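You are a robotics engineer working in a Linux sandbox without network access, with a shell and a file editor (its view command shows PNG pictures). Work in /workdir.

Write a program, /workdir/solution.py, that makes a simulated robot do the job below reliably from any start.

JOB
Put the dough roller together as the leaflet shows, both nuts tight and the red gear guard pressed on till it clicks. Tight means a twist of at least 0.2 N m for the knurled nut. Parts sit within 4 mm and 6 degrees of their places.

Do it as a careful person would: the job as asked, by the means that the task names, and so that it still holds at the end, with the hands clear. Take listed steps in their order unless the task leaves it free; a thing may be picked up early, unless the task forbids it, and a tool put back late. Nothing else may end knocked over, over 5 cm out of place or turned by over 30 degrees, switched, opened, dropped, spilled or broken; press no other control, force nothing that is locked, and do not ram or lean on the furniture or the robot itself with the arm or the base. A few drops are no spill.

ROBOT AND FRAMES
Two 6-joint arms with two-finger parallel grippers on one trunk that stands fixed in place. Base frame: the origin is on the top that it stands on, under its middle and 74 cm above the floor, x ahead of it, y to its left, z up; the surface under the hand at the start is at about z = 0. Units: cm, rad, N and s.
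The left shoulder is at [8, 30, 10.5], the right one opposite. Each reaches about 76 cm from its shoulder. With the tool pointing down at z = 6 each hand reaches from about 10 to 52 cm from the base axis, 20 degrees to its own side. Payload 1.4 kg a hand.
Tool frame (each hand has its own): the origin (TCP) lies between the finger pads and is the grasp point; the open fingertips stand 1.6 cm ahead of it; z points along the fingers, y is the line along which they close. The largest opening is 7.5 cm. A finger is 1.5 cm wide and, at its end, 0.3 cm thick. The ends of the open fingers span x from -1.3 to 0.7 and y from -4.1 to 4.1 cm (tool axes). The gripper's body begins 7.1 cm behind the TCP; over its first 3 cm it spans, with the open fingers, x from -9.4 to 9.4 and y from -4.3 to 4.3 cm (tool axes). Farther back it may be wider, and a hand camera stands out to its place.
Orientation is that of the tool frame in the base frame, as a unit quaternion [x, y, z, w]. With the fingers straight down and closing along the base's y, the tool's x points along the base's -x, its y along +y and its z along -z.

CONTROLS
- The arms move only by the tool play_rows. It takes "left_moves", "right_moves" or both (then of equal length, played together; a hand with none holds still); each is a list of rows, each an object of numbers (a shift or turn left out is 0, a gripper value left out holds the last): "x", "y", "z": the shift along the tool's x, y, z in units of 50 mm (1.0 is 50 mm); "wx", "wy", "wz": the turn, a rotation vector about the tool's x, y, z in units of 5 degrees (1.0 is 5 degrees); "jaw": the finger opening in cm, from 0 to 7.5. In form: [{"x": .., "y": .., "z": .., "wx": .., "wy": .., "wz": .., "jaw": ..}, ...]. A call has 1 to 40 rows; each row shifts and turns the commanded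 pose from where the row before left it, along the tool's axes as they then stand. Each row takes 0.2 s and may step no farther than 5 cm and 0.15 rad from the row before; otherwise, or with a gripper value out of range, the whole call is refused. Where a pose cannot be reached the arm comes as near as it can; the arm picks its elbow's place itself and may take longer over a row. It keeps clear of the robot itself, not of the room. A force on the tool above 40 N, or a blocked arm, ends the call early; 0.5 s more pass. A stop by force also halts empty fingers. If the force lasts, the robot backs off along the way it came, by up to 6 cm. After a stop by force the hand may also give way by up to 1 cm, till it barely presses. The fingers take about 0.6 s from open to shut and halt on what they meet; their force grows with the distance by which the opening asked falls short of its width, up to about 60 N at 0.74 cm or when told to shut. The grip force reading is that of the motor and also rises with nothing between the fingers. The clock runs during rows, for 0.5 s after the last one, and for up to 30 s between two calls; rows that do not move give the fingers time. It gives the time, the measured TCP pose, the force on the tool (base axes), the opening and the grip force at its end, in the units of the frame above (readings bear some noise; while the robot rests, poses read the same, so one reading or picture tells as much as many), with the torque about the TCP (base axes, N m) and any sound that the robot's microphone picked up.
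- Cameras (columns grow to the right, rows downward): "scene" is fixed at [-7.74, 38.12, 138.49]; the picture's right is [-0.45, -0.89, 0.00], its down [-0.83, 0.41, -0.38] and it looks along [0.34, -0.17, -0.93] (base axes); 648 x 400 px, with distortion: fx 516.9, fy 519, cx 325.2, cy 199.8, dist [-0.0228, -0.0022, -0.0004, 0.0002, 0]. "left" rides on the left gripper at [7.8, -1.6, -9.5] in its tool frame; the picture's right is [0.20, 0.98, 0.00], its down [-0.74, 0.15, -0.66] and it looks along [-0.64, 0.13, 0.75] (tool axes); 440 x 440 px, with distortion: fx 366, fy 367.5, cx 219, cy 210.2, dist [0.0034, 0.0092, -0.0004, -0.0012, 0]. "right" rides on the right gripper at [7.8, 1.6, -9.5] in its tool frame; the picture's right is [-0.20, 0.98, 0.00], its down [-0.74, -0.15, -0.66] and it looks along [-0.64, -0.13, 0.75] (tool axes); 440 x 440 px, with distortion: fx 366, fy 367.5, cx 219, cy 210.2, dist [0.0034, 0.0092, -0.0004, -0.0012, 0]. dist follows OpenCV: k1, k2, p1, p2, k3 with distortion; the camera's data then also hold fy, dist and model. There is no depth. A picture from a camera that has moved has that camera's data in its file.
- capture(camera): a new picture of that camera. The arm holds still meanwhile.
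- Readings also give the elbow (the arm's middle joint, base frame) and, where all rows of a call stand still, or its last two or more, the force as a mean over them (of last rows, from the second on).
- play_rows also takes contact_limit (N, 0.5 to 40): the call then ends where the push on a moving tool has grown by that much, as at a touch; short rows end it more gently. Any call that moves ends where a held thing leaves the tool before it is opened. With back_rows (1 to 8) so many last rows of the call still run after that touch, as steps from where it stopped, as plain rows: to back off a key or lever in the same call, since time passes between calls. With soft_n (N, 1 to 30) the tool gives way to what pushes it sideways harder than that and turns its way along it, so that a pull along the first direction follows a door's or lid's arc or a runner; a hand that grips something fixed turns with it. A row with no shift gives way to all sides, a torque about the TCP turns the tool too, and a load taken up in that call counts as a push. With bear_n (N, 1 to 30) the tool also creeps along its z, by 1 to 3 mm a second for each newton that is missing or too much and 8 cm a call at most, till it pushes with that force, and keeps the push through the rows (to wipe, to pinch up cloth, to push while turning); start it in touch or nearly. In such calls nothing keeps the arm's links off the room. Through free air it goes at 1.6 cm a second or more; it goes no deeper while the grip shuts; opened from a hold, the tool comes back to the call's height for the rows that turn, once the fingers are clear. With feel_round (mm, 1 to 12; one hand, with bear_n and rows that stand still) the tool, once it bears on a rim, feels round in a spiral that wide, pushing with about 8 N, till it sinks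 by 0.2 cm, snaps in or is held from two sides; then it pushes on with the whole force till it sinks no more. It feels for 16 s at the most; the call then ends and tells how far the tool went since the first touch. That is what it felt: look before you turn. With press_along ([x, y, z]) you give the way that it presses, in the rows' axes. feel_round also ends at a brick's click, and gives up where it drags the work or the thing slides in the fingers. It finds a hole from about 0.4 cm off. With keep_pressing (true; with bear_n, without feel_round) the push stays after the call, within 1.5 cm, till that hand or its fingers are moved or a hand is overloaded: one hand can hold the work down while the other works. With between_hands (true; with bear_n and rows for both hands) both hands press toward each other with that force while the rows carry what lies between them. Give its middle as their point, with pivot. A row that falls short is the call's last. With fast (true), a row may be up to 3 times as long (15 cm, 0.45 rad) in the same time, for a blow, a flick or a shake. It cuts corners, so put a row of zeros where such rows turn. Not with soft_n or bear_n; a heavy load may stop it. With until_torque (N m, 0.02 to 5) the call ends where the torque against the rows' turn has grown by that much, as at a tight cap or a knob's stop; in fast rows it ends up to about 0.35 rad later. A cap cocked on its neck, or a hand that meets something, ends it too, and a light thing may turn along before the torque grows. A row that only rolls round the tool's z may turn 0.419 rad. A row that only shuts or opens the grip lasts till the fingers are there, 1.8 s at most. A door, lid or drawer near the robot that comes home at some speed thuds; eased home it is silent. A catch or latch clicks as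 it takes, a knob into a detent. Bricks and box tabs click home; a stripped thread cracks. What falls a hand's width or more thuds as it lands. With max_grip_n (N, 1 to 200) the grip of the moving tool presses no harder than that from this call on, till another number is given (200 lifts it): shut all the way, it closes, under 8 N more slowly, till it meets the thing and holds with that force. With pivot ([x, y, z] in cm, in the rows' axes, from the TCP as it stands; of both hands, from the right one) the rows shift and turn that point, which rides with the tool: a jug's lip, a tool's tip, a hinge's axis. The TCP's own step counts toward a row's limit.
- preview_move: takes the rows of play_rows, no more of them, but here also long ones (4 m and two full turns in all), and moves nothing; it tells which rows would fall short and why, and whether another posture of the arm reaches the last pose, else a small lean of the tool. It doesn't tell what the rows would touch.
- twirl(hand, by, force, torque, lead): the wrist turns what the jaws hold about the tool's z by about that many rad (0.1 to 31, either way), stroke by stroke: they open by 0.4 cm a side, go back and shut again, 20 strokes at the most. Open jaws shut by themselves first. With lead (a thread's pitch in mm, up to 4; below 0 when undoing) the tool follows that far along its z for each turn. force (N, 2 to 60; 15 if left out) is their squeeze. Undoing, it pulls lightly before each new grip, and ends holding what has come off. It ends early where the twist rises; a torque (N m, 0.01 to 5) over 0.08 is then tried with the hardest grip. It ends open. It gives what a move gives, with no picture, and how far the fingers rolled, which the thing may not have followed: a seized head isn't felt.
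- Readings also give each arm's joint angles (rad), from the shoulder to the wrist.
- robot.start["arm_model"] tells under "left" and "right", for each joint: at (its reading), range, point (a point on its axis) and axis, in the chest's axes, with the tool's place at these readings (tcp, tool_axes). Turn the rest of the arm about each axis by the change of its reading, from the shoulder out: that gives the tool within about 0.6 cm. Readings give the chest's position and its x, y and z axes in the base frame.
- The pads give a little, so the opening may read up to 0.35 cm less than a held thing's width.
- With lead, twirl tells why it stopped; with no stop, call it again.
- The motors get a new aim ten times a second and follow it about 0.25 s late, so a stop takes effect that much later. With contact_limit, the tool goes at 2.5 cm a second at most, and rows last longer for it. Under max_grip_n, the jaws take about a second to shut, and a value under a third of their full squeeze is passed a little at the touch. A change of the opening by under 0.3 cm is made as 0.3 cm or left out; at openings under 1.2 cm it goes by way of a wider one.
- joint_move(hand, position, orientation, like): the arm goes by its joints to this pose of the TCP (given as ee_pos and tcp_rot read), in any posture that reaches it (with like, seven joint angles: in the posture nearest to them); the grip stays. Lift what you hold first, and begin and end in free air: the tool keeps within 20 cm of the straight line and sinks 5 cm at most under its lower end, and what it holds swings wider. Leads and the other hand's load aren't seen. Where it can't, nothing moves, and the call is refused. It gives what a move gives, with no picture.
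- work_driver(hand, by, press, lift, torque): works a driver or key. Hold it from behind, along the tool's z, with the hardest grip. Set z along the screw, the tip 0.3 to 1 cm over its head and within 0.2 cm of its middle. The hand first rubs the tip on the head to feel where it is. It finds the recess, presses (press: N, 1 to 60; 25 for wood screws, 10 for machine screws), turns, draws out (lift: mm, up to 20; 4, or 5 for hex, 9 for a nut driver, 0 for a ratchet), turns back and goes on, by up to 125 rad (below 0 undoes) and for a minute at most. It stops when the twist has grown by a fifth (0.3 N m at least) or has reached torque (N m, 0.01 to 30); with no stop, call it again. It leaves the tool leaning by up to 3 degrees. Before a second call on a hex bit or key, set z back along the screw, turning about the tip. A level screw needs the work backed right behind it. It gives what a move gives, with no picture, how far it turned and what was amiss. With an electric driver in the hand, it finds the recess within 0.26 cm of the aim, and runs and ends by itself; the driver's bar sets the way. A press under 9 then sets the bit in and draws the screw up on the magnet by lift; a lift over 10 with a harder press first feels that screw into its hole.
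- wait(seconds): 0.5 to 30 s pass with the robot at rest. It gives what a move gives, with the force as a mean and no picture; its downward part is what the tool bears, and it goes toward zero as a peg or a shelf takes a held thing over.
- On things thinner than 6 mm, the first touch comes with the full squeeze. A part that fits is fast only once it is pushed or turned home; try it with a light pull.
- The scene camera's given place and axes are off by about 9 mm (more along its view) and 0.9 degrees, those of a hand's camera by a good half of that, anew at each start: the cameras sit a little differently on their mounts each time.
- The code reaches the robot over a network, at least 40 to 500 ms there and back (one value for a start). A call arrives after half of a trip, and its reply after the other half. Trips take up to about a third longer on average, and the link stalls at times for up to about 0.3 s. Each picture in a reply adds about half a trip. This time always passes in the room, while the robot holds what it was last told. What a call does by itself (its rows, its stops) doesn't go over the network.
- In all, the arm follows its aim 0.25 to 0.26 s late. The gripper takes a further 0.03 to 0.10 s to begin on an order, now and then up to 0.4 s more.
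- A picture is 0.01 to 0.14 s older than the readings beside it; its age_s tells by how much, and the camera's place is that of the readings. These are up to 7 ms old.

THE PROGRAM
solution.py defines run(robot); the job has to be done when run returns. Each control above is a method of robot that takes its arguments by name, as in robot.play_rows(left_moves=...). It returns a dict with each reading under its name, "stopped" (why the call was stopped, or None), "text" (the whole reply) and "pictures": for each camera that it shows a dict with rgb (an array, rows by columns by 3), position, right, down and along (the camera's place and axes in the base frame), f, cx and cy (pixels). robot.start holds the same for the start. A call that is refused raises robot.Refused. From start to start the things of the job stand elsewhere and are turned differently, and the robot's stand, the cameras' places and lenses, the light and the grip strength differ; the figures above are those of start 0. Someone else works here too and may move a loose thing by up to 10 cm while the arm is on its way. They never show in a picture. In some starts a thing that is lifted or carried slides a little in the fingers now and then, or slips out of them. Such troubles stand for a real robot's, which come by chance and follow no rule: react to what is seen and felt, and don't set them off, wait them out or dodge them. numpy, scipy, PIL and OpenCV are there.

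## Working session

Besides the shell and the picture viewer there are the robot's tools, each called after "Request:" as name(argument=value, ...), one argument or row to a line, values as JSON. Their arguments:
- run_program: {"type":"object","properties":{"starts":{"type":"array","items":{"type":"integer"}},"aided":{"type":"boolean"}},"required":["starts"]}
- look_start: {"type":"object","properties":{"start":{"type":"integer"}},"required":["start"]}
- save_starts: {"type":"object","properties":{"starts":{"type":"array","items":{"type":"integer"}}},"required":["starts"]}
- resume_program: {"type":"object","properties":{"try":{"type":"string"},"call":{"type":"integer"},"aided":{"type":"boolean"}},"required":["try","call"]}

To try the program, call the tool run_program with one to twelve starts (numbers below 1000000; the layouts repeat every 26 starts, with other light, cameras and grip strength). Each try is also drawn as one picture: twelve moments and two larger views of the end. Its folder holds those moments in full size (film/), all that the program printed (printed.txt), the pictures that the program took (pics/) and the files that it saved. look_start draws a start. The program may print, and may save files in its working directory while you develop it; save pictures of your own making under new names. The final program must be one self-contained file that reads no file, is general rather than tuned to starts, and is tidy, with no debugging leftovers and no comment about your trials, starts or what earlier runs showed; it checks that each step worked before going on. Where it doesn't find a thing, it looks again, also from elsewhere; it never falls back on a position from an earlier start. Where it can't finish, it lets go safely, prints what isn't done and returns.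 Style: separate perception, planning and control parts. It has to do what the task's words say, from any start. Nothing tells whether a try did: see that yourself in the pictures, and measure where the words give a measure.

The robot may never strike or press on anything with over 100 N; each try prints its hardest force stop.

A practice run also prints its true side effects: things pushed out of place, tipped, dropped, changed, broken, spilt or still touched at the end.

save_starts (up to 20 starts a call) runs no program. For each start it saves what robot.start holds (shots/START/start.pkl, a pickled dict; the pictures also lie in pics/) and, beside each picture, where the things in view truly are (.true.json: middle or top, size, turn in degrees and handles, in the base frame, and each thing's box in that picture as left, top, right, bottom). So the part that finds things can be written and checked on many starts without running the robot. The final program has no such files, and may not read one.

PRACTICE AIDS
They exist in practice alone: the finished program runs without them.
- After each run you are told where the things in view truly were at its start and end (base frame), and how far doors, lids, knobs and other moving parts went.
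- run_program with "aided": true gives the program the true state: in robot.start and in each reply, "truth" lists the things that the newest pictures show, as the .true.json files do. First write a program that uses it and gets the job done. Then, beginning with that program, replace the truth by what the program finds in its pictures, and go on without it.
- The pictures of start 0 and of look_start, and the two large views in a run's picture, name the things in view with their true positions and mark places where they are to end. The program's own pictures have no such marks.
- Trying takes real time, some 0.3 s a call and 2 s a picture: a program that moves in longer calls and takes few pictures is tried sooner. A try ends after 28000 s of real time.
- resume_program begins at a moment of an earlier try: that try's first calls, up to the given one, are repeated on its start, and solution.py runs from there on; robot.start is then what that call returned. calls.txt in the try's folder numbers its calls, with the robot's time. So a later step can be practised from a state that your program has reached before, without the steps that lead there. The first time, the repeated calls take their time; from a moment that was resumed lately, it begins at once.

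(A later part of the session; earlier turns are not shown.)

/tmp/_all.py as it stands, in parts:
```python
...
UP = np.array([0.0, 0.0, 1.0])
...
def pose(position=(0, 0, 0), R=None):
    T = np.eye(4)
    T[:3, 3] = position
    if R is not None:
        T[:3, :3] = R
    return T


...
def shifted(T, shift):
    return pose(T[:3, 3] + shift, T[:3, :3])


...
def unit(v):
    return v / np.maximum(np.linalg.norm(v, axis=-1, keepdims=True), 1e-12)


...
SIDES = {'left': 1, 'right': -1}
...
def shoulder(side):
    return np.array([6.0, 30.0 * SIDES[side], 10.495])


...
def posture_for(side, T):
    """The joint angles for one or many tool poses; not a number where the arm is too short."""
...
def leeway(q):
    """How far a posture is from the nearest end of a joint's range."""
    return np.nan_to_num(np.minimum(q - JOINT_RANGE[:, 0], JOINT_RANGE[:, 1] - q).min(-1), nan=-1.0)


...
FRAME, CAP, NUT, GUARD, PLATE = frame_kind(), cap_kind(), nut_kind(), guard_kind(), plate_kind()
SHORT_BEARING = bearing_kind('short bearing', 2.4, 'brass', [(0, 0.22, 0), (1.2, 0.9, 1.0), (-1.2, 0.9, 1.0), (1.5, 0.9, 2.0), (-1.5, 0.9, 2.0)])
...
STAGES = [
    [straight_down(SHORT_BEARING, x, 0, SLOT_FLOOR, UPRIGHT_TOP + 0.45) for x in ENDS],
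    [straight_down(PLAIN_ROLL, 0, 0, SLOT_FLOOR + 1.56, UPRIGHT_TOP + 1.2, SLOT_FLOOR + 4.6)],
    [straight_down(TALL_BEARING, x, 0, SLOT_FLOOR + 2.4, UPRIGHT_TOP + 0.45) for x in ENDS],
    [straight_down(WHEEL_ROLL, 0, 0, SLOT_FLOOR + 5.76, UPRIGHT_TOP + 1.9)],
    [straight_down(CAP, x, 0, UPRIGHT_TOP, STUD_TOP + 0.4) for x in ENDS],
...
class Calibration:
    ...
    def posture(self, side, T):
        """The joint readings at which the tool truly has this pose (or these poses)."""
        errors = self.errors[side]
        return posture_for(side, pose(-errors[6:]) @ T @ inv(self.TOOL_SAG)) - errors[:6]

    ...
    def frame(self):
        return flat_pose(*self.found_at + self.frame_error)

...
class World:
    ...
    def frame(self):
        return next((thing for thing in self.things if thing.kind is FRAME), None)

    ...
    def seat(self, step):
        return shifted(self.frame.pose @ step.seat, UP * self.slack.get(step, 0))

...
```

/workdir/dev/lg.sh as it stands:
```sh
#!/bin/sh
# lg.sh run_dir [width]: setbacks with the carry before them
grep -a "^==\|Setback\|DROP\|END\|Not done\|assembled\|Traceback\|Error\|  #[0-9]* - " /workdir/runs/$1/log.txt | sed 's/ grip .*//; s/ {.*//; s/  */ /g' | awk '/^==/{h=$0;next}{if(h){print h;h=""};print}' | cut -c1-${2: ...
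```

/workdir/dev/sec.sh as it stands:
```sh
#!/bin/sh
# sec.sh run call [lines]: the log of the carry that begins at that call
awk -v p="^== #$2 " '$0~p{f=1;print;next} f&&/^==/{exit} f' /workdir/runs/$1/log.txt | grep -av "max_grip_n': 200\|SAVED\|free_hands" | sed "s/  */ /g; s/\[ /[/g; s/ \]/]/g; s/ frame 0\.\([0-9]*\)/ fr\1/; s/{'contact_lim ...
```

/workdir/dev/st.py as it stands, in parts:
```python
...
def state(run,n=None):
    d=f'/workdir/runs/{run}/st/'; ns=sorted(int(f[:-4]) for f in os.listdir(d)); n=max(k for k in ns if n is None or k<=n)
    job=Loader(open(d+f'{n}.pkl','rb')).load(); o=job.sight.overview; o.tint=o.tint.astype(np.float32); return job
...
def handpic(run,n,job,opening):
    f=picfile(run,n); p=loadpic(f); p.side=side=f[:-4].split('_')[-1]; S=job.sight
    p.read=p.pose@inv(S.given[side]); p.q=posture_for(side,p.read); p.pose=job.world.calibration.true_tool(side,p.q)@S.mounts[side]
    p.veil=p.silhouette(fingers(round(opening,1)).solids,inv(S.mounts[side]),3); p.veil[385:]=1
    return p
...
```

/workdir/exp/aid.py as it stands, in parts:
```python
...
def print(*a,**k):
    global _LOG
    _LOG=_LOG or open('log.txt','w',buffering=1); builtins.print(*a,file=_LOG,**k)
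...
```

Request:
run_program(
  starts=[26,54,29,30,31,32,39,41,18],
)

```text
start 26: the program ran to its end; ended at 2202 s after 995 calls; force stops 0; side effects: none; picture: runs/032_start26/film.png
truly, at the start (base frame, cm): roller frame middle [27.2, 17.2, 6.9], turned 6.0 degrees; short bearing middle [44.7, 8.1, 1.2], turned 172.0 degrees; tall bearing middle [12.9, -16.4, 2.1], turned 131.0 degrees; bearing cap middle [31.6, -13.8, 0.6], turned 146.0 degrees; short bearing middle [36.9, -27.8, 1.2], turned 112.0 degrees; tall bearing middle [38.7, -19.5, 2.1], turned 130.0 degrees; bearing cap middle [28.9, -0.5, 0.6], turned 78.0 degrees; plain roll middle [44.7, 39.1, 4.6], turned -78.0 degrees; handwheel roll middle [53.0, 43.2, 4.6], turned -78.0 degrees; feed plate middle [60.1, -13.0, 0.9], turned -74.0 degrees; feed plate middle [56.2, 12.6, 0.9], turned 168.0 degrees; knurled nut middle [17.9, 0.3, 0.9], turned -168.0 degrees; knurled nut middle [24.3, 39.5, 0.9], turned -46.0 degrees; gear guard middle [20.7, 52.4, 6.0], turned -96.0 degrees; roll rest middle [49.0, 41.1, 2.4], turned -78.0 degrees; plate rest middle [48.4, -10.3, 0.6], turned -85.0 degrees
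truly, at the end (base frame, cm): roller frame middle [27.0, 16.7, 6.9], turned 8.0 degrees; short bearing middle [32.8, 17.5, 5.7], turned -172.0 degrees; tall bearing middle [32.8, 17.6, 9.0], turned -172.0 degrees; bearing cap middle [32.8, 17.6, 11.8], turned -172.0 degrees; short bearing middle [18.7, 15.6, 5.7], turned -172.0 degrees; tall bearing middle [18.6, 15.6, 9.0], turned -172.0 degrees; bearing cap middle [18.6, 15.7, 11.8], turned 8.0 degrees; plain roll middle [26.9, 16.8, 6.1], turned 8.0 degrees; handwheel roll middle [24.5, 16.4, 10.3], turned 8.0 degrees; feed plate middle [24.8, 23.1, 8.3], turned 7.0 degrees; feed plate middle [26.6, 10.1, 8.3], turned 8.0 degrees; knurled nut middle [33.1, 15.0, 13.2], turned 7.0 degrees; knurled nut middle [19.0, 13.2, 13.2], turned 44.0 degrees; gear guard middle [35.8, 17.9, 7.4], turned 7.0 degrees; roll rest middle [47.9, 40.8, 2.4], turned -77.0 degrees

start 54: the program ran to its end; ended at 1307 s after 610 calls; force stops 0; side effects: none; picture: runs/032_start54/film.png
truly, at the start (base frame, cm): roller frame middle [26.8, 9.1, 6.9], turned 94.0 degrees; short bearing middle [10.8, -16.8, 1.2], turned 168.0 degrees; tall bearing middle [12.5, -8.3, 2.1], turned 11.0 degrees; bearing cap middle [30.5, -12.8, 0.6], turned 98.0 degrees; short bearing middle [58.2, -5.7, 1.2], turned -170.0 degrees; tall bearing middle [20.4, -26.3, 2.1], turned 69.0 degrees; bearing cap middle [41.7, -20.7, 0.6], turned 36.0 degrees; plain roll middle [33.7, 39.2, 4.6], turned -96.0 degrees; handwheel roll middle [42.9, 40.4, 4.6], turned -96.0 degrees; feed plate middle [51.3, -19.7, 1.5], turned 7.0 degrees; feed plate middle [49.9, 11.8, 0.9], turned -117.0 degrees; knurled nut middle [24.4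, 46.3, 0.9], turned 149.0 degrees; knurled nut middle [20.5, 39.6, 0.9], turned 25.0 degrees; gear guard middle [55.3, 28.5, 6.0], turned 31.0 degrees; roll rest middle [38.4, 39.7, 2.4], turned -96.0 degrees; plate rest middle [44.6, -10.0, 0.6], turned -90.0 degrees
truly, at the end (base frame, cm): roller frame middle [26.8, 9.0, 6.9], turned 94.0 degrees; short bearing middle [27.4, 0.6, 5.7], turned -86.0 degrees; tall bearing middle [26.4, 15.0, 9.0], turned 94.0 degrees; bearing cap middle [27.4, 0.7, 11.8], turned 94.0 degrees; short bearing middle [26.3, 14.9, 5.7], turned -86.0 degrees; tall bearing middle [27.5, 0.6, 9.0], turned 94.0 degrees; bearing cap middle [26.5, 14.8, 11.8], turned 95.0 degrees; plain roll middle [26.7, 8.8, 6.1], turned 94.0 degrees; handwheel roll middle [27.1, 6.8, 10.3], turned 94.0 degrees; feed plate middle [33.6, 8.2, 8.3], turned 94.0 degrees; feed plate middle [20.3, 7.4, 8.3], turned -86.0 degrees; knurled nut middle [28.9, 15.1, 13.2], turned -112.0 degrees; knurled nut middle [29.9, 0.9, 13.2], turned 165.0 degrees; gear guard middle [26.2, 17.9, 7.4], turned 94.0 degrees; roll rest middle [38.3, 39.7, 2.4], turned -96.0 degrees

start 29: the program ran to its end; ended at 1403 s after 634 calls; force stops 0; side effects: none; picture: runs/032_start29/film.png
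truly, at the start (base frame, cm): roller frame middle [29.1, 38.1, 6.9], turned -89.0 degrees; short bearing middle [10.3, 45.5, 1.2], turned -170.0 degrees; tall bearing middle [5.6, 15.6, 2.1], turned -82.0 degrees; bearing cap middle [26.9, 1.5, 0.6], turned 131.0 degrees; short bearing middle [11.3, 21.7, 1.2], turned -155.0 degrees; tall bearing middle [11.0, -2.8, 2.1], turned 135.0 degrees; bearing cap middle [35.3, -9.5, 0.6], turned 52.0 degrees; plain roll middle [34.9, 63.7, 4.6], turned -82.0 degrees; handwheel roll middle [43.5, 67.1, 4.6], turned -82.0 degrees; feed plate middle [50.2, 9.4, 2.0], turned 31.0 degrees; feed plate middle [48.0, 29.5, 0.9], turned 64.0 degrees; knurled nut middle [22.0, 69.6, 0.9], turned -155.0 degrees; knurled nut middle [12.0, 55.5, 0.9], turned -93.0 degrees; gear guard middle [27.4, 68.1, 6.0], turned -171.0 degrees; rolling pin middle [61.6, -23.0, 2.8], turned 0.0 degrees; plate rest middle [44.8, 7.1, 0.6], turned -82.0 degrees
truly, at the end (base frame, cm): roller frame middle [29.1, 38.1, 6.9], turned -89.0 degrees; bearing cap middle [29.2, 32.2, 11.8], turned 92.0 degrees; tall bearing middle [29.3, 32.1, 9.0], turned -89.0 degrees; bearing cap middle [28.9, 46.4, 11.8], turned 91.0 degrees; plain roll middle [29.1, 38.4, 6.1], turned -89.0 degrees; handwheel roll middle [29.2, 40.6, 10.3], turned -89.0 degrees; feed plate middle [22.5, 39.1, 8.3], turned 92.0 degrees; feed plate middle [35.8, 39.5, 8.3], turned 91.0 degrees; knurled nut middle [26.8, 32.2, 13.2], turned -116.0 degrees; knurled nut middle [26.4, 46.4, 13.2], turned -98.0 degrees; gear guard middle [29.3, 29.2, 7.4], turned -89.0 degrees; roll rest middle [39.0, 64.6, 2.4], turned -83.0 degrees

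start 30: the program ran to its end; ended at 1305 s after 636 calls; force stops 0; side effects: none; picture: runs/032_start30/film.png
truly, at the start (base frame, cm): roller frame middle [24.9, 39.9, 6.9], turned 6.0 degrees; short bearing middle [25.4, 13.6, 1.2], turned 50.0 degrees; tall bearing middle [27.5, 23.0, 2.1], turned 64.0 degrees; bearing cap middle [20.0, 2.0, 0.6], turned -115.0 degrees; short bearing middle [30.2, 2.3, 1.2], turned -130.0 degrees; tall bearing middle [35.1, 21.5, 2.1], turned -121.0 degrees; bearing cap middle [44.7, -6.6, 0.6], turned -163.0 degrees; plain roll middle [33.0, 62.1, 4.6], turned -86.0 degrees; handwheel roll middle [41.8, 65.0, 4.6], turned -86.0 degrees; feed plate middle [58.2, 35.5, 0.9], turned -160.0 degrees; feed plate middle [51.7, -1.4, 1.6], turned -124.0 degrees; knurled nut middle [62.9, 44.3, 0.9], turned 158.0 degrees; gear guard middle [24.0, 65.6, 6.0], turned -25.0 degrees; roll rest middle [37.6, 63.5, 2.4], turned -86.0 degrees; rolling pin middle [66.6, -23.0, 2.8], turned 0.0 degrees; plate rest middle [49.4, 10.2, 0.6], turned -85.0 degrees
truly, at the end (base frame, cm): roller frame middle [24.8, 40.2, 6.9], turned 4.0 degrees; tall bearing middle [16.5, 39.7, 9.0], turned -176.0 degrees; bearing cap middle [30.6, 40.6, 11.8], turned -175.0 degrees; short bearing middle [30.7, 40.7, 5.7], turned 4.0 degrees; tall bearing middle [30.6, 40.6, 9.0], turned 3.0 degrees; bearing cap middle [16.5, 39.5, 11.8], turned 5.0 degrees; plain roll middle [24.6, 40.3, 6.1], turned 4.0 degrees; handwheel roll middle [22.4, 40.1, 10.3], turned 4.0 degrees; feed plate middle [22.9, 46.7, 8.3], turned 5.0 degrees; feed plate middle [24.0, 33.6, 8.3], turned 5.0 degrees; knurled nut middle [16.6, 37.1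, 13.2], turned 170.0 degrees; knurled nut middle [30.8, 38.2, 13.2], turned -133.0 degrees; gear guard middle [33.6, 40.9, 7.4], turned 6.0 degrees; roll rest middle [36.9, 63.2, 2.4], turned -85.0 degrees

start 31: the program ran to its end; ended at 1260 s after 698 calls; force stops 0; side effects: none; picture: runs/032_start31/film.png
truly, at the start (base frame, cm): roller frame middle [56.4, 17.0, 6.9], turned 92.0 degrees; short bearing middle [35.5, 21.1, 1.2], turned 67.0 degrees; tall bearing middle [52.9, -1.5, 2.1], turned -175.0 degrees; bearing cap middle [18.2, 19.9, 0.6], turned -157.0 degrees; short bearing middle [28.9, 6.2, 1.2], turned 177.0 degrees; tall bearing middle [33.0, -29.5, 2.1], turned -87.0 degrees; bearing cap middle [16.7, 3.0, 0.6], turned -9.0 degrees; plain roll middle [38.2, 38.6, 4.6], turned -79.0 degrees; handwheel roll middle [46.7, 42.5, 4.6], turned -79.0 degrees; feed plate middle [24.7, -28.4, 0.9], turned 92.0 degrees; feed plate middle [50.2, -18.1, 1.6], turned 106.0 degrees; knurled nut middle [24.2, 17.0, 0.9], turned -66.0 degrees; knurled nut middle [37.9, 63.5, 0.9], turned 98.0 degrees; gear guard middle [26.3, 42.1, 6.0], turned -179.0 degrees; roll rest middle [42.6, 40.5, 2.4], turned -79.0 degrees; plate rest middle [39.2, -14.2, 0.6], turned -66.0 degrees
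truly, at the end (base frame, cm): roller frame middle [56.3, 16.9, 6.9], turned 92.0 degrees; tall bearing middle [56.1, 22.8, 9.0], turned -88.0 degrees; bearing cap middle [56.5, 8.6, 11.8], turned -89.0 degrees; short bearing middle [56.1, 22.8, 5.7], turned -88.0 degrees; tall bearing middle [56.5, 8.5, 9.0], turned 92.0 degrees; bearing cap middle [56.2, 22.8, 11.8], turned 92.0 degrees; plain roll middle [56.2, 16.5, 6.1], turned 92.0 degrees; handwheel roll middle [56.4, 14.5, 10.3], turned 92.0 degrees; feed plate middle [24.7, -28.4, 0.9], turned 92.0 degrees; feed plate middle [50.2, -18.1, 1.6], turned 106.0 degrees; knurled nut middle [62.9, 17.6, 2.3], turned -101.0 degrees; gear guard middle [26.3, 42.1, 6.0], turned -179.0 degrees; roll rest middle [41.6, 40.2, 2.4], turned -79.0 degrees
GAVE UP

start 32: the program ran to its end; ended at 1731 s after 791 calls; force stops 0; side effects: none; picture: runs/032_start32/film.png
truly, at the start (base frame, cm): roller frame middle [33.4, 23.8, 6.9], turned -2.0 degrees; short bearing middle [14.5, -26.4, 1.2], turned 162.0 degrees; tall bearing middle [41.7, -15.4, 2.1], turned 18.0 degrees; bearing cap middle [52.9, 1.3, 0.6], turned -18.0 degrees; short bearing middle [15.2, -1.3, 1.2], turned 25.0 degrees; tall bearing middle [4.9, 13.9, 2.1], turned -107.0 degrees; bearing cap middle [25.1, -22.5, 0.6], turned 133.0 degrees; plain roll middle [27.2, 50.9, 4.6], turned -84.0 degrees; handwheel roll middle [35.9, 54.0, 4.6], turned -84.0 degrees; feed plate middle [29.5, -19.9, 1.7], turned -66.0 degrees; feed plate middle [43.0, 5.8, 0.9], turned 172.0 degrees; knurled nut middle [14.6, 26.8, 0.9], turned -174.0 degrees; knurled nut middle [49.8, 29.7, 0.9], turned 2.0 degrees; gear guard middle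 [19.9, 52.4, 6.0], turned -25.0 degrees; rolling pin middle [61.6, -38.0, 2.8], turned 0.0 degrees; plate rest middle [39.6, -5.0, 0.6], turned -90.0 degrees
truly, at the end (base frame, cm): roller frame middle [33.4, 23.8, 6.9], turned -2.0 degrees; tall bearing middle [24.9, 24.0, 9.0], turned 178.0 degrees; bearing cap middle [39.1, 23.5, 11.8], turned -2.0 degrees; tall bearing middle [39.3, 23.5, 9.0], turned 178.0 degrees; bearing cap middle [24.9, 24.1, 11.8], turned 178.0 degrees; plain roll middle [33.2, 23.6, 6.1], turned -2.0 degrees; handwheel roll middle [30.7, 23.8, 10.3], turned -2.0 degrees; feed plate middle [32.0, 17.2, 8.3], turned -2.0 degrees; feed plate middle [32.3, 30.3, 8.3], turned -2.0 degrees; knurled nut middle [24.9, 21.5, 13.2], turned -88.0 degrees; knurled nut middle [39.1, 21.1, 13.2], turned -20.0 degrees; gear guard middle [42.2, 23.5, 7.4], turned -2.0 degrees; roll rest middle [31.4, 52.3, 2.4], turned -84.0 degrees

start 39: the program ran to its end; ended at 1189 s after 487 calls; force stops 0; side effects: none; picture: runs/032_start39/film.png
truly, at the start (base frame, cm): roller frame middle [33.6, 33.8, 6.9], turned -90.0 degrees; short bearing middle [50.5, 36.9, 1.2], turned 30.0 degrees; tall bearing middle [28.9, 17.7, 2.1], turned 69.0 degrees; bearing cap middle [9.3, 11.9, 0.6], turned -41.0 degrees; short bearing middle [17.1, 36.2, 1.2], turned -150.0 degrees; tall bearing middle [29.5, 7.3, 2.1], turned 95.0 degrees; bearing cap middle [27.4, -14.0, 0.6], turned 38.0 degrees; plain roll middle [37.1, 65.9, 4.6], turned -96.0 degrees; handwheel roll middle [46.3, 67.1, 4.6], turned -96.0 degrees; feed plate middle [43.4, 1.9, 0.9], turned -71.0 degrees; feed plate middle [55.9, 24.9, 0.9], turned 36.0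 degrees; knurled nut middle [13.0, 51.6, 0.9], turned 141.0 degrees; knurled nut middle [53.5, 43.6, 0.9], turned 76.0 degrees; gear guard middle [24.6, 58.2, 6.0], turned -1.0 degrees; plate rest middle [52.7, 9.1, 0.6], turned -101.0 degrees; rolling pin middle [66.6, -23.0, 2.8], turned 0.0 degrees
truly, at the end (base frame, cm): roller frame middle [33.6, 33.7, 6.9], turned -90.0 degrees; bearing cap middle [33.6, 42.1, 11.8], turned 90.0 degrees; bearing cap middle [33.5, 27.8, 11.8], turned 90.0 degrees; plain roll middle [33.7, 33.8, 6.1], turned -90.0 degrees; handwheel roll middle [33.6, 36.3, 10.3], turned -90.0 degrees; feed plate middle [40.1, 35.1, 8.3], turned -90.0 degrees; feed plate middle [26.9, 35.0, 8.3], turned 90.0 degrees; knurled nut middle [31.1, 42.1, 13.2], turned -26.0 degrees; knurled nut middle [31.1, 27.9, 13.2], turned 6.0 degrees; gear guard middle [33.6, 24.8, 7.4], turned -90.0 degrees; roll rest middle [41.4, 66.3, 2.4], turned -96.0 degrees

start 41: the program ran to its end; ended at 1276 s after 603 calls; force stops 0; side effects: none; picture: runs/032_start41/film.png
truly, at the start (base frame, cm): roller frame middle [35.8, 28.1, 6.9], turned -91.0 degrees; short bearing middle [49.6, 18.3, 1.2], turned 85.0 degrees; tall bearing middle [16.2, -3.6, 2.1], turned 177.0 degrees; bearing cap middle [19.5, 15.3, 0.6], turned 4.0 degrees; short bearing middle [27.7, 8.9, 1.2], turned -82.0 degrees; tall bearing middle [22.7, 5.1, 2.1], turned 13.0 degrees; bearing cap middle [23.7, -14.9, 0.6], turned 136.0 degrees; plain roll middle [43.5, 54.8, 4.6], turned -107.0 degrees; handwheel roll middle [52.8, 54.3, 4.6], turned -107.0 degrees; feed plate middle [37.5, -16.9, 0.9], turned 157.0 degrees; feed plate middle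 [54.1, -6.1, 2.1], turned -76.0 degrees; knurled nut middle [34.4, 53.4, 0.9], turned -3.0 degrees; knurled nut middle [32.7, 48.5, 0.9], turned -89.0 degrees; gear guard middle [19.3, 53.8, 6.0], turned -160.0 degrees; rolling pin middle [66.6, -33.0, 2.8], turned 0.0 degrees; roll rest middle [48.2, 54.4, 2.4], turned -107.0 degrees
truly, at the end (base frame, cm): roller frame middle [35.8, 28.0, 6.9], turned -91.0 degrees; tall bearing middle [35.9, 36.5, 9.0], turned -91.0 degrees; bearing cap middle [35.9, 36.4, 11.8], turned 90.0 degrees; bearing cap middle [35.8, 22.3, 11.8], turned -90.0 degrees; plain roll middle [35.8, 28.1, 6.1], turned -91.0 degrees; handwheel roll middle [35.9, 30.7, 10.3], turned -91.0 degrees; feed plate middle [42.4, 29.3, 8.3], turned -91.0 degrees; feed plate middle [29.3, 29.3, 8.3], turned -90.0 degrees; knurled nut middle [33.3, 22.2, 13.2], turned -34.0 degrees; knurled nut middle [33.4, 36.4, 13.2], turned -154.0 degrees; gear guard middle [35.7, 19.1, 7.4], turned -90.0 degrees; roll rest middle [47.7, 54.0, 2.4], turned -107.0 degrees

start 18: the program ran to its end; ended at 1297 s after 551 calls; force stops 0; side effects: none; picture: runs/032_start18/film.png
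truly, at the start (base frame, cm): roller frame middle [28.6, -21.2, 6.9], turned -90.0 degrees; short bearing middle [45.3, -16.8, 1.2], turned 137.0 degrees; tall bearing middle [44.6, -57.6, 2.1], turned 162.0 degrees; bearing cap middle [12.9, -15.7, 0.6], turned -96.0 degrees; short bearing middle [16.2, -37.6, 1.2], turned 69.0 degrees; tall bearing middle [26.7, -67.3, 2.1], turned -2.0 degrees; bearing cap middle [13.0, -68.0, 0.6], turned 23.0 degrees; plain roll middle [43.0, 1.8, 4.6], turned -73.0 degrees; handwheel roll middle [50.9, 6.7, 4.6], turned -73.0 degrees; feed plate middle [37.1, -46.0, 2.0], turned -24.0 degrees; feed plate middle [55.2, -47.0, 1.7], turned 143.0 degrees; knurled nut middle [10.2, -2.1, 0.9], turned -150.0 degrees; knurled nut middle [29.2, -5.5, 0.9], turned 131.0 degrees; gear guard middle [21.9, 6.7, 6.0], turned 133.0 degrees; roll rest middle [47.1, 4.2, 2.4], turned -73.0 degrees; plate rest middle [43.0, -42.6, 0.6], turned -84.0 degrees
truly, at the end (base frame, cm): roller frame middle [28.6, -21.2, 6.9], turned -90.0 degrees; tall bearing middle [28.7, -27.2, 9.0], turned 90.0 degrees; bearing cap middle [28.7, -12.8, 11.8], turned -90.0 degrees; tall bearing middle [28.7, -12.8, 9.0], turned 90.0 degrees; bearing cap middle [28.5, -27.0, 11.8], turned 90.0 degrees; plain roll middle [28.7, -21.2, 6.1], turned -90.0 degrees; handwheel roll middle [28.7, -18.9, 10.3], turned -90.0 degrees; feed plate middle [35.1, -19.9, 8.3], turned 90.0 degrees; feed plate middle [22.0, -20.1, 8.3], turned 90.0 degrees; knurled nut middle [26.1, -12.9, 13.2], turned 172.0 degrees; knurled nut middle [26.1, -27.1, 13.2], turned 123.0 degrees; gear guard middle [28.6, -30.1, 7.4], turned -90.0 degrees; plate rest middle [43.0, -42.6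, 0.6], turned -84.0 degrees
```

```bash
cd /workdir; for s in 26 54 29 30 31 32 39 41 18; do echo "--- $s"; dev/lg.sh 032_start$s 125 | grep -av "^END"; done; python dev/taps.py none 032 | cut -c1-150
```

```text
--- 26
== #268 t513 carry nut left cost 2.8 final from [ 23.5 40. -0.1 -105.8 0. ] to [19. 14.1 12.4 86.2 0. ]
Setback: the nut does not go in
== #552 t1226 carry plate left cost 2.6 final from [ 56.5 13.1 0.5 -12.2 1.6] to [ 26.5 10.8 7.6 -173.5 0. ]
Setback: the plate is not where the hand expects it
 #557 - plate [ 56.5 13.1 0.5 -12.2 1.6]
== #581 t1291 carry plate right cost 5.9 final from [ 60.1 -12.9 -0.4 -73.5 0.7] to [25. 23.9 7.6 6.5 0. ]
Setback: the plate does not go in
Setback: the right arm was stopped: stopped in row 9 (right hand): the arm was blocked; the commanded pose is now the measure
== #639 t1429 carry plate left cost 3.9 final from [25.2 23.3 8.5 8.6 24.3] to [25. 23.9 7.6 6.5 0. ]
Setback: the plate does not sit in its place
== #678 t1500 carry plate left cost 3.1 final from [ 24.7 23.5 8.2 -173.2 4.6] to [ 24.9 23.9 7.6 -173.4 0. ]
Setback: the plate does not go in
== #733 t1633 carry plate left cost 2.8 final from [ 27.6 36. 0.1 -27.4 1.3] to [24.9 23.9 7.6 6.6 0. ]
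Setback: the plate does not sit in its place
== #780 t1723 carry plate left cost 3.2 final from [24.7 23.5 8.2 6.6 4.7] to [24.9 23.9 7.6 6.6 0. ]
Setback: the plate does not go in
== #856 t1877 carry plate left cost 2.9 final from [28.1 38.3 0. 70. 0.6] to [ 24.9 23.9 7.6 -173.4 0. ]
Setback: the plate does not go in
== #908 t2018 carry plate left cost 3.1 final from [ 28.2 38.2 0. -110.7 1. ] to [ 24.9 23.9 7.6 -173.4 0. ]
Setback: the plate does not go in
== #973 t2164 carry plate left cost 3.4 final from [ 28.2 38.2 0.1 -110.2 0.9] to [ 24.9 23.9 7.6 -173.4 0. ]
The dough roller is assembled.
--- 54
== #36 t76 carry short bearing left cost 10.1 final from [ 58.3 -5.8 -0.1 -169.8 0.4] to [ 26.2 14.8 4.5 -86.2 0. ]
Setback: the fingers do not get round the short bearing
== #56 t117 carry short bearing left cost 10.2 final from [58.2 -6.1 -0.1 9.8 0.4] to [26.2 14.8 4.5 93.8 0. ]
Setback: the fingers do not get round the short bearing
== #74 t155 carry short bearing left cost 10.5 final from [58. -6. -0.1 9.8 0.3] to [26.2 14.8 4.5 93.8 0. ]
Setback: the fingers do not get round the short bearing
== #307 t611 carry nut left cost 2.8 final from [ 23.8 46.6 -0.1 -153.3 0.1] to [ 28.8 15.1 12.4 114.5 0. ]
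Setback: the nut is not where the hand expects it
 #312 - nut [ 23.8 46.6 -0.1 -153.3 0.1]
== #592 t1268 carry plate left cost 3.1 final from [49.8 12.3 -0. 63.1 0.3] to [20.3 7.3 7.6 94.4 0. ]
The dough roller is assembled.
--- 29
== #184 t358 carry handwheel roll left cost 3.4 final from [ 44. 66.1 4.4 -82.9 14.8] to [ 29.5 39.2 10.3 -89.1 15. ]
Setback: the handwheel roll does not sit in its place
== #514 t1125 carry plate left cost 2.8 final from [48.3 29.4 0.1 64.4 0.3] to [36.1 39.4 7.6 91.1 0. ]
 #522 DROP plate [48.1 29.2 2.1 63.9 1.5] in frame [ 10.4 18.5 2.1 152.8 1.5]
Setback: the plate slipped out of the fingers
== #552 t1187 carry plate left cost 6.2 final from [ 50.3 9.1 1.2 -148.8 12.1] to [ 22.8 39.1 7.6 -88.9 0. ]
Setback: the plate is not where the hand expects it
== #559 t1207 carry plate left cost 6.1 final from [50.2 9.1 1.4 30.8 12. ] to [22.8 39.1 7.6 91.1 0. ]
Setback: the plate is not where the hand expects it
== #566 t1228 carry plate left cost 6.8 final from [50.2 9. 1.3 31. 12. ] to [22.8 39.1 7.6 91.1 0. ]
Setback: the plate is not where the hand expects it
== #573 t1248 carry plate left cost 6.8 final from [ 50.2 9.1 1.4 -149.1 12. ] to [ 22.8 39.1 7.6 -88.9 0. ]
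Setback: the plate is not where the hand expects it
== #580 t1270 carry plate left cost 7.5 final from [50.2 9.1 1.4 30.9 12. ] to [22.8 39.1 7.6 91.1 0. ]
Setback: the plate is not where the hand expects it
== #587 t1294 carry plate left cost 7.6 final from [ 50.2 9.1 1.4 -149.1 12. ] to [ 22.8 39.1 7.6 -88.9 0. ]
Setback: the plate is not where the hand expects it
== #611 t1347 carry plate left cost 3.4 final from [46. 18.1 0.1 9. 0.7] to [22.8 39.1 7.6 91.1 0. ]
The dough roller is assembled.
--- 30
== #597 t1228 carry plate left cost 5.8 final from [52.9 -2. 1.2 51.4 3.7] to [ 24.8 33.2 7.6 -173.8 0. ]
Setback: the plate is not where the hand expects it
== #604 t1250 carry plate left cost 6.0 final from [ 52.8 -2. 1.3 -128.8 3.6] to [24.8 33.2 7.6 6.2 0. ]
The dough roller is assembled.
--- 31
== #14 t38 carry short bearing left cost 3.8 final from [ 28.9 5.9 0.1 176.1 0.6] to [ 56.1 22.7 4.5 -88.4 0. ]
Setback: the left arm does not reach
== #52 t103 carry short bearing left cost 4.0 final from [35.7 20.9 0. 67.1 1.3] to [56.1 22.7 4.5 91.6 0. ]
Setback: the left arm does not reach
== #125 t221 carry short bearing left cost 6.2 final from [ 39.8 24.1 -0. -49.2 0.7] to [ 56.6 8.5 4.5 -88.2 0. ]
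Setback: the left arm does not reach
== #169 t291 carry short bearing left cost 6.2 final from [ 40. 9.7 -0. 107.2 1. ] to [56.6 8.5 4.5 91.8 0. ]
Setback: the left arm does not reach
== #207 t357 carry short bearing left cost 6.9 final from [40.1 7.8 0. 74.6 1.4] to [56.6 8.5 4.5 92. 0. ]
Setback: the left arm does not reach
== #386 t665 carry tall bearing left cost 7.0 final from [ 33.7 -1.9 0.1 -128.9 0.6] to [ 56.8 8.7 6.9 -88.4 0. ]
Setback: the tall bearing does not go in
== #537 t959 carry cap left cost 5.1 final from [ 36.1 14.1 0.1 -162.4 0.2] to [ 56.8 8.7 11.2 -88.4 0. ]
Setback: the left arm does not reach
== #565 t1008 carry cap left cost 5.6 final from [42. 7.9 0.1 72.3 0.3] to [56.8 8.7 11.2 91.6 0. ]
Setback: the left arm does not reach
== #625 t1105 carry nut left cost 5.2 final from [ 24.1 17. 0.1 173.4 0.5] to [ 58.8 22.8 12.4 171. 0. ]
Setback: the left arm does not reach
Setback: the left arm was stopped: stopped in row 24 (left hand): the arm was blocked; the commanded pose is now the measured
Setback: the left arm fell short
== #675 t1196 tighten left 20
Setback: the left arm does not reach
== #682 t1214 tighten left 19
 #687 - nut [58.8 22.8 13.1 90.9 0. ]
Setback: the nut is not on its stud
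Setback: no way to bring the nut to its place
Not done: gave up (dev)
--- 32
== #17 t47 carry nut left cost 10.2 stop from [ 14.4 29.8 0.7 -126.5 3.2] to [18. 14. 0. 52.8 0. ]
Setback: the nut is not where the hand expects it
 #23 - nut [ 14.4 29.8 0.7 -126.5 3.2]
== #27 t83 carry nut left cost 12.4 stop from [ 14.5 29.8 0.7 -157.8 3.1] to [ 18. 16. 0. 112.6 0. ]
Setback: the nut is not where the hand expects it
 #33 - nut [ 14.5 29.8 0.7 -157.8 3.1]
== #37 t122 carry nut left cost 13.3 stop from [ 14.4 29.8 0.7 -125.5 3.1] to [ 18. 16. 0. 112.6 0. ]
Setback: the nut is not where the hand expects it
 #43 - nut [ 14.4 29.8 0.7 -125.5 3.1]
== #47 t161 carry nut left cost 14.4 stop from [ 14.5 29.8 0.8 -129.6 3. ] to [18. 16. 0. 52.6 0. ]
Setback: the nut is not where the hand expects it
 #53 - nut [ 14.5 29.8 0.8 -129.6 3. ]
== #107 t309 carry short bearing left cost 8.8 final from [ 14.4 -27.2 0.3 -18.3 0.9] to [39.2 23.7 4.5 -1.7 0. ]
Setback: the left arm does not reach
== #306 t693 carry cap right cost 5.9 final from [ 52.7 0.8 -0.1 -17.5 0.8] to [25. 24.1 11.2 -1.9 0. ]
Setback: the right arm does not reach
== #337 t749 carry cap left cost 3.1 final from [ 29.8 7.7 -0.1 153.1 1.4] to [39.3 23.7 11.2 -1.8 0. ]
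 #347 DROP cap [ 34.4 5.8 7.8 174.7 12.7] in frame [ 2.8 -18.1 7.8 176.5 12.7]
Setback: the cap slipped out of the fingers
 #350 - cap [ 34.4 5.8 0.6 174.7 12.7]
== #537 t1198 carry nut left cost 4.1 final from [ 50.1 29.7 -0. 139.1 0.4] to [ 39.2 21.2 12.4 118.3 0. ]
Setback: the nut does not go in
== #769 t1692 carry plate left cost 2.6 final from [43.4 5.7 0.2 -7.2 0.9] to [ 32.4 30.6 7.6 178.3 0. ]
The dough roller is assembled.
--- 39
== #42 t102 carry short bearing left cost 2.7 final from [ 50.3 37. 0.1 -150. 1.2] to [ 33.2 42.1 4.5 -89.4 0. ]
Setback: the short bearing is not where the hand expects it
 #47 - short bearing [ 50.3 37. 0.1 -150. 1.2]
== #467 t1144 carry plate left cost 3.9 final from [ 55.8 24.8 0. -144.5 0.8] to [ 26.7 35. 7.6 -90. 0. ]
The dough roller is assembled.
--- 41
== #161 t288 carry cap left cost 2.8 final from [18.9 15.3 -0.1 3.6 1.1] to [35.5 36.7 11.2 89.5 0. ]
 #170 DROP cap [22.9 16.2 7.3 20.1 2.3] in frame [ 13.4 -12.3 7.3 110.6 2.3]
Setback: the cap slipped out of the fingers
 #173 - cap [22.9 16.2 0.2 20.1 2.3]
== #464 t974 carry plate left cost 3.5 final from [ 37.1 -17.2 0.7 -22.2 1.7] to [42. 29.5 7.6 89.6 0. ]
Setback: the fingers missed the plate
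Setback: the left arm fell short
Setback: the left arm fell short
 #483 - plate [ 37.6 -18.2 2.4 -22.6 3.7]
== #524 t1080 carry plate left cost 7.7 final from [ 53. -5.5 1.3 101.3 8.3] to [28.4 29.6 7.6 86.5 0. ]
Setback: the right arm fell short
== #537 t1110 carry plate right cost 8.6 stop from [ 55.7 -11. 3.4 104.5 5.5] to [32. 4. -0. 62.4 0. ]
Setback: the plate is not where the hand expects it
 #544 - plate [ 55.7 -11. 3.4 104.5 5.5]
== #548 t1149 carry plate left cost 7.5 final from [ 52.7 -5.4 1.2 101.5 8.4] to [28.4 29.6 7.6 86.5 0. ]
Setback: the right arm fell short
Setback: the right arm fell short
== #565 t1183 carry plate left cost 7.2 final from [ 51.2 -7.4 1.6 100.8 9.1] to [28.4 29.6 7.6 86.5 0. ]
Setback: the plate is not where the hand expects it
 #571 - plate [ 51.2 -7.4 1.6 100.8 9.1]
== #573 t1208 carry plate left cost 5.7 final from [ 52.6 -4.6 1.2 -81.5 1.9] to [ 28.4 29.6 7.6 -93.5 0. ]
The dough roller is assembled.
--- 18
== #49 hunt short bearing
Setback: no short bearing is to be found
== #532 t1246 carry plate right cost 4.1 final from [ 55.3 -47.3 0.9 -37.2 4.8] to [ 22.2 -20. 7.6 -90. 0. ]
The dough roller is assembled.
short bearing 1 3 3 5 5 2 1 1 8! 6! 4 11! 5! 6! 10 2 14! 1 1 2 2 3 1 2
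plain roll 2 2 2 2 3 2 2 2 2
tall bearing 1 1 1 4 2 1 1 1 2 14! 1 1 2 3 3 1 2 1 3
handwheel roll 1 1 1! 1 1 1 1 1 1 1
cap 1 1 4 1 2 1 1 1 1 3! 2! 2 4! 3 2 1 1 1 1 1 1
nut 1 2 14! 2 1 1 1 1 1 2! 3 3 14! 2 1 3 1 2 1 1
guard 3 3 3 4 5 3 3 3
plate 1 1 1 14! 3! 14! 6! 14! 14! 14! 1 2 3 2 2 1 2 1 1 1 3 1 1
```

```bash
cd /workdir; dev/sec.sh 032_start31 14 45; echo; dev/sec.sh 032_start31 625 60; dev/sec.sh 032_start31 675 20
```

```text
== #14 t38 carry short bearing left cost 3.8 final from [28.9 5.9 0.1 176.1 0.6] to [56.1 22.7 4.5 -88.4 0.] grip [0. -0.4 2. -116.4 116.4 20.5] 2.4
 #16 thing short bearing True 0.65/443 [28.9 5.8 0.2 176.6 1.1]
 #20 felt miss [-0.17 0.26 -0.79] [-2. 1. -1.7]
 #21 held True 0.69/221 [0.37 0.05 2.05 115.94 -116.16 -20.35]
 off z11.6 [-0.53 0.28 0.28] 1.2deg fr74/460 F [-5.3 0.7 -1.6]
 off z11.6 [0.03 0.04 -0.08] 0.2deg fr73/431 F [4.7 -1.1 -0.5]
 #26 tap 
 #26 l {} [55.88, 23.04, 13.36] F [-0.4, -0.3, -0.9] M [-0.02, -0.01, -0.05] o 2.34 {'left hand out of reach, approached as far as the arm can': "row 3 (row 3: the arm ca
 off z4.5 [0.05 0.1 7.22] 2.3deg fr74/430 F [-0.4 -0.3 -0.9]
 #28 tap 
 #28 l {} [55.96, 23.03, 13.52] F [1.5, 0.3, 0.5] M [0.01, 0.02, 0.04] o 2.34 {'left hand out of reach, approached as far as the arm can': "row 3 (row 3: the arm can't ta
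 off z4.5 [0.1 -0.02 7.39] 2.7deg fr73/435 F [1.5 0.3 0.5]
 #30 tap 0.6
 #30 l {} [56.03, 23.01, 13.77] F [-3.3, 0.1, -2.6] M [-0.01, -0.04, 0.02] o 2.34 {'left hand out of reach, approached as far as the arm can': "row 3 (row 3: the arm can'
 off z4.5 [0.04 -0.17 7.75] 3.5deg fr73/418 F [-3.3 0.1 -2.6]
 #32 tap 
 #32 l {} [55.86, 22.96, 13.12] F [-0.6, -1.1, -1.2] M [0.01, -0.01, 0.07] o 2.34 {'left hand out of reach, approached as far as the arm can': "row 3 (row 3: the arm can'
 off z4.5 [0.11 -0.02 7.06] 2.0deg fr73/440 F [-0.6 -1.1 -1.2]
 #34 tap 
 #34 l {} [56.2, 22.85, 13.37] F [-2.1, 0.2, -1.7] M [0.0, -0.08, -0.02] o 2.34 {'left hand out of reach, approached as far as the arm can': "row 3 (row 3: the arm can't 
 off z4.5 [0.05 -0.41 6.99] 1.9deg fr74/417 F [-2.1 0.2 -1.7]
 #36 tap 0.6
 off z4.5 [-0.18 0.36 6.79] 3.3deg fr77/426 F [-2.8 0. -1.4]
 #38 tap 
 #38 l {} [55.64, 22.73, 14.24] F [0.7, 0.3, 0.6] M [0.03, 0.06, 0.01] o 2.34 {'left hand out of reach, approached as far as the arm can': 'row 3 (row 3: joint 4 at its e
 off z4.5 [-0.12 0.63 8.49] 2.4deg fr50/430 F [0.7 0.3 0.6]
 #40 tap 
Setback: the left arm does not reach
 #45 l lim6 r6 touch [41.91, 18.63, 1.63] F [-1.2, 0.9, -0.5] M [-0.05, -0.04, -0.03] o 2.34 
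 #46 l lim6 r3 touch [41.8, 18.62, 1.62] F [-0.2, -0.7, 0.6] M [-0.02, 0.03, -0.01] o 2.34 
 #52 recognise short bearing True 0.67/420 [35.7 20.9 0. 67.1 1.3] 

== #625 t1105 carry nut left cost 5.2 final from [24.1 17. 0.1 173.4 0.5] to [58.8 22.8 12.4 171. 0.] grip [0.7 0. 2.1 173.9 0. -46.6] 2.7
 #627 thing nut True 0.80/348 [24.3 17.4 0.2 173.4 0.1]
 #631 felt miss [-0.17 0.13 -0.41] [0.1 -0.2 -1.6]
 #632 held True 0.76/273 [0.82 -0.04 1.82 -173.21 0.07 48.36]
 off z14.2 [-0.32 0.26 0.38] 0.7deg fr25/47 F [3.1 -1. 1.1]
 off z14.2 [-0.01 -0.25 0.16] 0.6deg fr56/39 F [-2.3 0.9 -1.2]
 #637 tap 
 #637 l {} [58.42, 22.92, 16.04] F [-0.8, 0.2, -0.5] M [-0.01, -0.02, 0.02] o 2.61 {'left hand out of reach, approached as far as the arm can': "row 3 (row 3: the arm can
 off z13.0 [0.03 0.11 1.6] 0.2deg fr69/34 F [-0.8 0.2 -0.5]
 #639 tap 
 #639 felt miss [0.05 0.05 -0.69] [1.4 0. -0.6]
Setback: the left arm does not reach
 #640 felt miss [0.14 0.06 0.97] [-1.2 -0.5 0.3]
 #641 l {} r24 the arm was blocked [56.43, 17.22, 14.59] F [1.5, -1.8, 6.1] M [-0.02, -0.12, -0.02] o 2.61 
 #642 l lim6 r2 touch [56.4, 17.35, 13.85] F [-0.9, -0.8, 5.0] M [-0.08, -0.06, 0.01] o 2.61 
 #643 l lim6 r3 touch [56.43, 17.47, 13.86] F [-0.2, -0.3, 5.4] M [0.0, 0.05, 0.02] o 2.61 
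 #644 l {} [56.39, 17.43, 13.9] F [0.9, -0.7, 2.7] M [-0.03, -0.01, 0.01] o 3.47 {'heard': 'thud'}
Setback: the left arm was stopped: stopped in row 24 (left hand): the arm was blocked; the commanded pose is now the measured one
 #647 l {} [56.02, 18.85, 17.25] F [9.8, -3.9, 6.8] M [-0.05, -0.1, 0.01] o 3.51 {'left hand out of reach, approached as far as the arm can': 'row 3 (row 3: joint 3, 4 at
 #648 l {} [56.2, 20.73, 18.67] F [7.3, -3.3, 4.1] M [0.0, -0.07, 0.05] o 3.51 {'left hand out of reach, approached as far as the arm can': 'row 2 (row 2: joint 3, 4 at i
 #649 l {} [56.48, 24.87, 20.44] F [5.0, -0.8, 2.3] M [0.0, -0.16, -0.02] o 3.51 {'left hand out of reach, approached as far as the arm can': 'row 3 (row 3: joint 4 at it
Setback: the left arm fell short
 #652 recognise nut True 0.78/332 [38.1 64.2 0. 1.6 0.5] 
== #675 t1196 tighten left 20
 #678 frame l 0.84/29 [56.4 15.7 0. 90.9 0.]
 #678 thing nut True 0.54/318 [58.7 22.7 13.1 90.9 0.3]
 off_seat [-0.1 0.1 0.7 -0. 0.3]
 #679 l {'max_grip_n': 40} [58.01, 22.1, 14.67] F [-3.7, 1.7, 0.0] M [-0.08, -0.19, -0.03] o 2.61 
Setback: the left arm does not reach
```

```bash
cd /workdir; grep -a "#26 l\|#38 l\|#637 l" runs/032_start31/log.txt | cut -c150-420; cd dev; cat > t9.py <<'E'
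from st import *
job=state('032_start31',14); w=job.world; side='left'
print(np.degrees(w.calibration.errors[side][:6]).round(1),w.calibration.errors[side][6:])
job=state('032_start31',620); w2=job.world
print(np.degrees(w2.calibration.errors[side][:6]).round(1),w2.calibration.errors[side][6:])
for n in (25,27,636,638,678):
    p=handpic('032_start31',n,job,2.4); print(n,p.q.round(3),'%.3f'%leeway(p.q), 'up %.3f out %.3f'%(leeway(posture_for(side,shifted(p.read,UP*.5))),leeway(posture_for(side,shifted(p.read,X*.5)))))
for kind,W in ((SHORT_BEARING,w2),(NUT,w2)):
  for st in STAGES[0] if kind is SHORT_BEARING else STAGES[5]:
    print(kind.name,(W.frame.pose@st.seat)[:3,3].round(1))
    for side in SIDES:
      rows={}
      for g in kind.grips:
        for tw in kind.twins:
            T=shifted(W.frame.pose@st.seat@tw@g.pose,st.way[0]); out=unit((T[:3,3]-shoulder(side))*[1,1,0])
            l=[leeway(W.calibration.posture(side,shifted(T,s))) for s in (0,UP*.5+out*.6)]
            k=round(np.degrees(np.arccos(-T[2,2])))
            if l[0]>rows.get(k,(-9,))[0]: rows[k]=l
      print('  ',side,{k:np.round(v,2).tolist() for k,v in rows.items()})
E
python t9.py
```

```text
ow 3 (row 3: the arm can't take that pose from this posture; short by 0.7 cm and 0.0 rad)"}
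row 3: joint 4 at its end (1 is at the shoulder); short by 0.3 cm and 0.0 rad)'}
w 3 (row 3: the arm can't take that pose from this posture; short by 0.6 cm and 0.0 rad)"}
[0. 0. 0. 0. 0. 0.] [0. 0. 0.]
[ 0.2  0.4 -0.1 -2.2  0.3  1.9] [-0.777  0.417  0.265]
25 [0.143 0.958 0.374 1.448 1.622 0.134] 0.087 up -1.000 out -1.000
27 [0.143 0.965 0.355 1.461 1.62  0.133] 0.074 up -1.000 out -1.000
636 [ 0.135  0.956  0.307  1.358  1.565 -0.043] 0.037 up -1.000 out -1.000
638 [ 0.136  0.96   0.285  1.383  1.564 -0.045] 0.015 up -1.000 out -1.000
678 [0.309 0.917 0.503 1.365 2.289 0.971] 0.170 up 0.116 out 0.059
short bearing [56.8  8.7  4.5]
   left {0: [-1.0, -1.0], 10: [-1.0, -1.0], 20: [-0.61, -0.61], 30: [-0.61, -0.62], 40: [0.65, 0.6], 46: [0.86, 0.83], 51: [1.04, 1.01], 36: [-0.63, -0.63], 41: [-0.64, -0.65]}
   right {0: [-1.0, -1.0], 10: [-1.0, -1.0], 20: [-1.0, -1.0], 30: [-1.0, -1.0], 40: [-1.0, -1.0], 46: [-1.0, -1.0], 51: [-1.0, -1.0], 36: [-1.0, -1.0], 41: [-0.44, -0.44]}
short bearing [56.4 22.9  4.5]
   left {0: [-1.0, -1.0], 10: [-0.91, -0.91], 20: [-0.9, -0.91], 30: [0.5, 0.46], 40: [0.85, 0.81], 46: [1.04, 1.01], 51: [1.21, 1.18], 36: [-0.91, -0.91], 41: [-0.92, -0.92]}
   right {0: [-1.0, -1.0], 10: [-1.0, -1.0], 20: [-1.0, -1.0], 30: [-1.0, -1.0], 40: [-1.0, -1.0], 46: [-1.0, -1.0], 51: [-1.0, -1.0], 36: [-1.0, -1.0], 41: [-1.0, -1.0]}
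nut [59.3  8.7 12.4]
   left {0: [-1.0, -1.0], 10: [-1.0, -1.0], 20: [-0.85, -1.0], 30: [-0.46, -0.46], 40: [0.33, 0.06], 46: [0.71, 0.62], 51: [0.92, 0.85], 36: [-0.12, -0.13], 41: [-0.05, -1.0], 47: [0.74, 0.65], 52: [0.94, 0.87]}
   right {0: [-1.0, -1.0], 10: [-1.0, -1.0], 20: [-1.0, -1.0], 30: [-1.0, -1.0], 40: [-1.0, -1.0], 46: [-1.0, -1.0], 51: [-1.0, -1.0], 36: [-1.0, -1.0], 41: [-0.68, -1.0], 47: [-1.0, -1.0], 52: [-1.0, -1.0]}
nut [58.9 22.9 12.4]
   left {0: [-1.0, -1.0], 10: [-1.0, -1.0], 20: [-0.23, -0.23], 30: [-0.23, -0.23], 40: [0.69, 0.65], 46: [0.91, 0.88], 51: [1.09, 1.06], 36: [0.06, -0.07], 41: [0.15, 0.08], 47: [0.93, 0.9], 52: [1.11, 1.08]}
   right {0: [-1.0, -1.0], 10: [-1.0, -1.0], 20: [-1.0, -1.0], 30: [-1.0, -1.0], 40: [-1.0, -1.0], 46: [-1.0, -1.0], 51: [-1.0, -1.0], 36: [-1.0, -1.0], 41: [-1.0, -1.0], 47: [-1.0, -1.0], 52: [-1.0, -1.0]}
```

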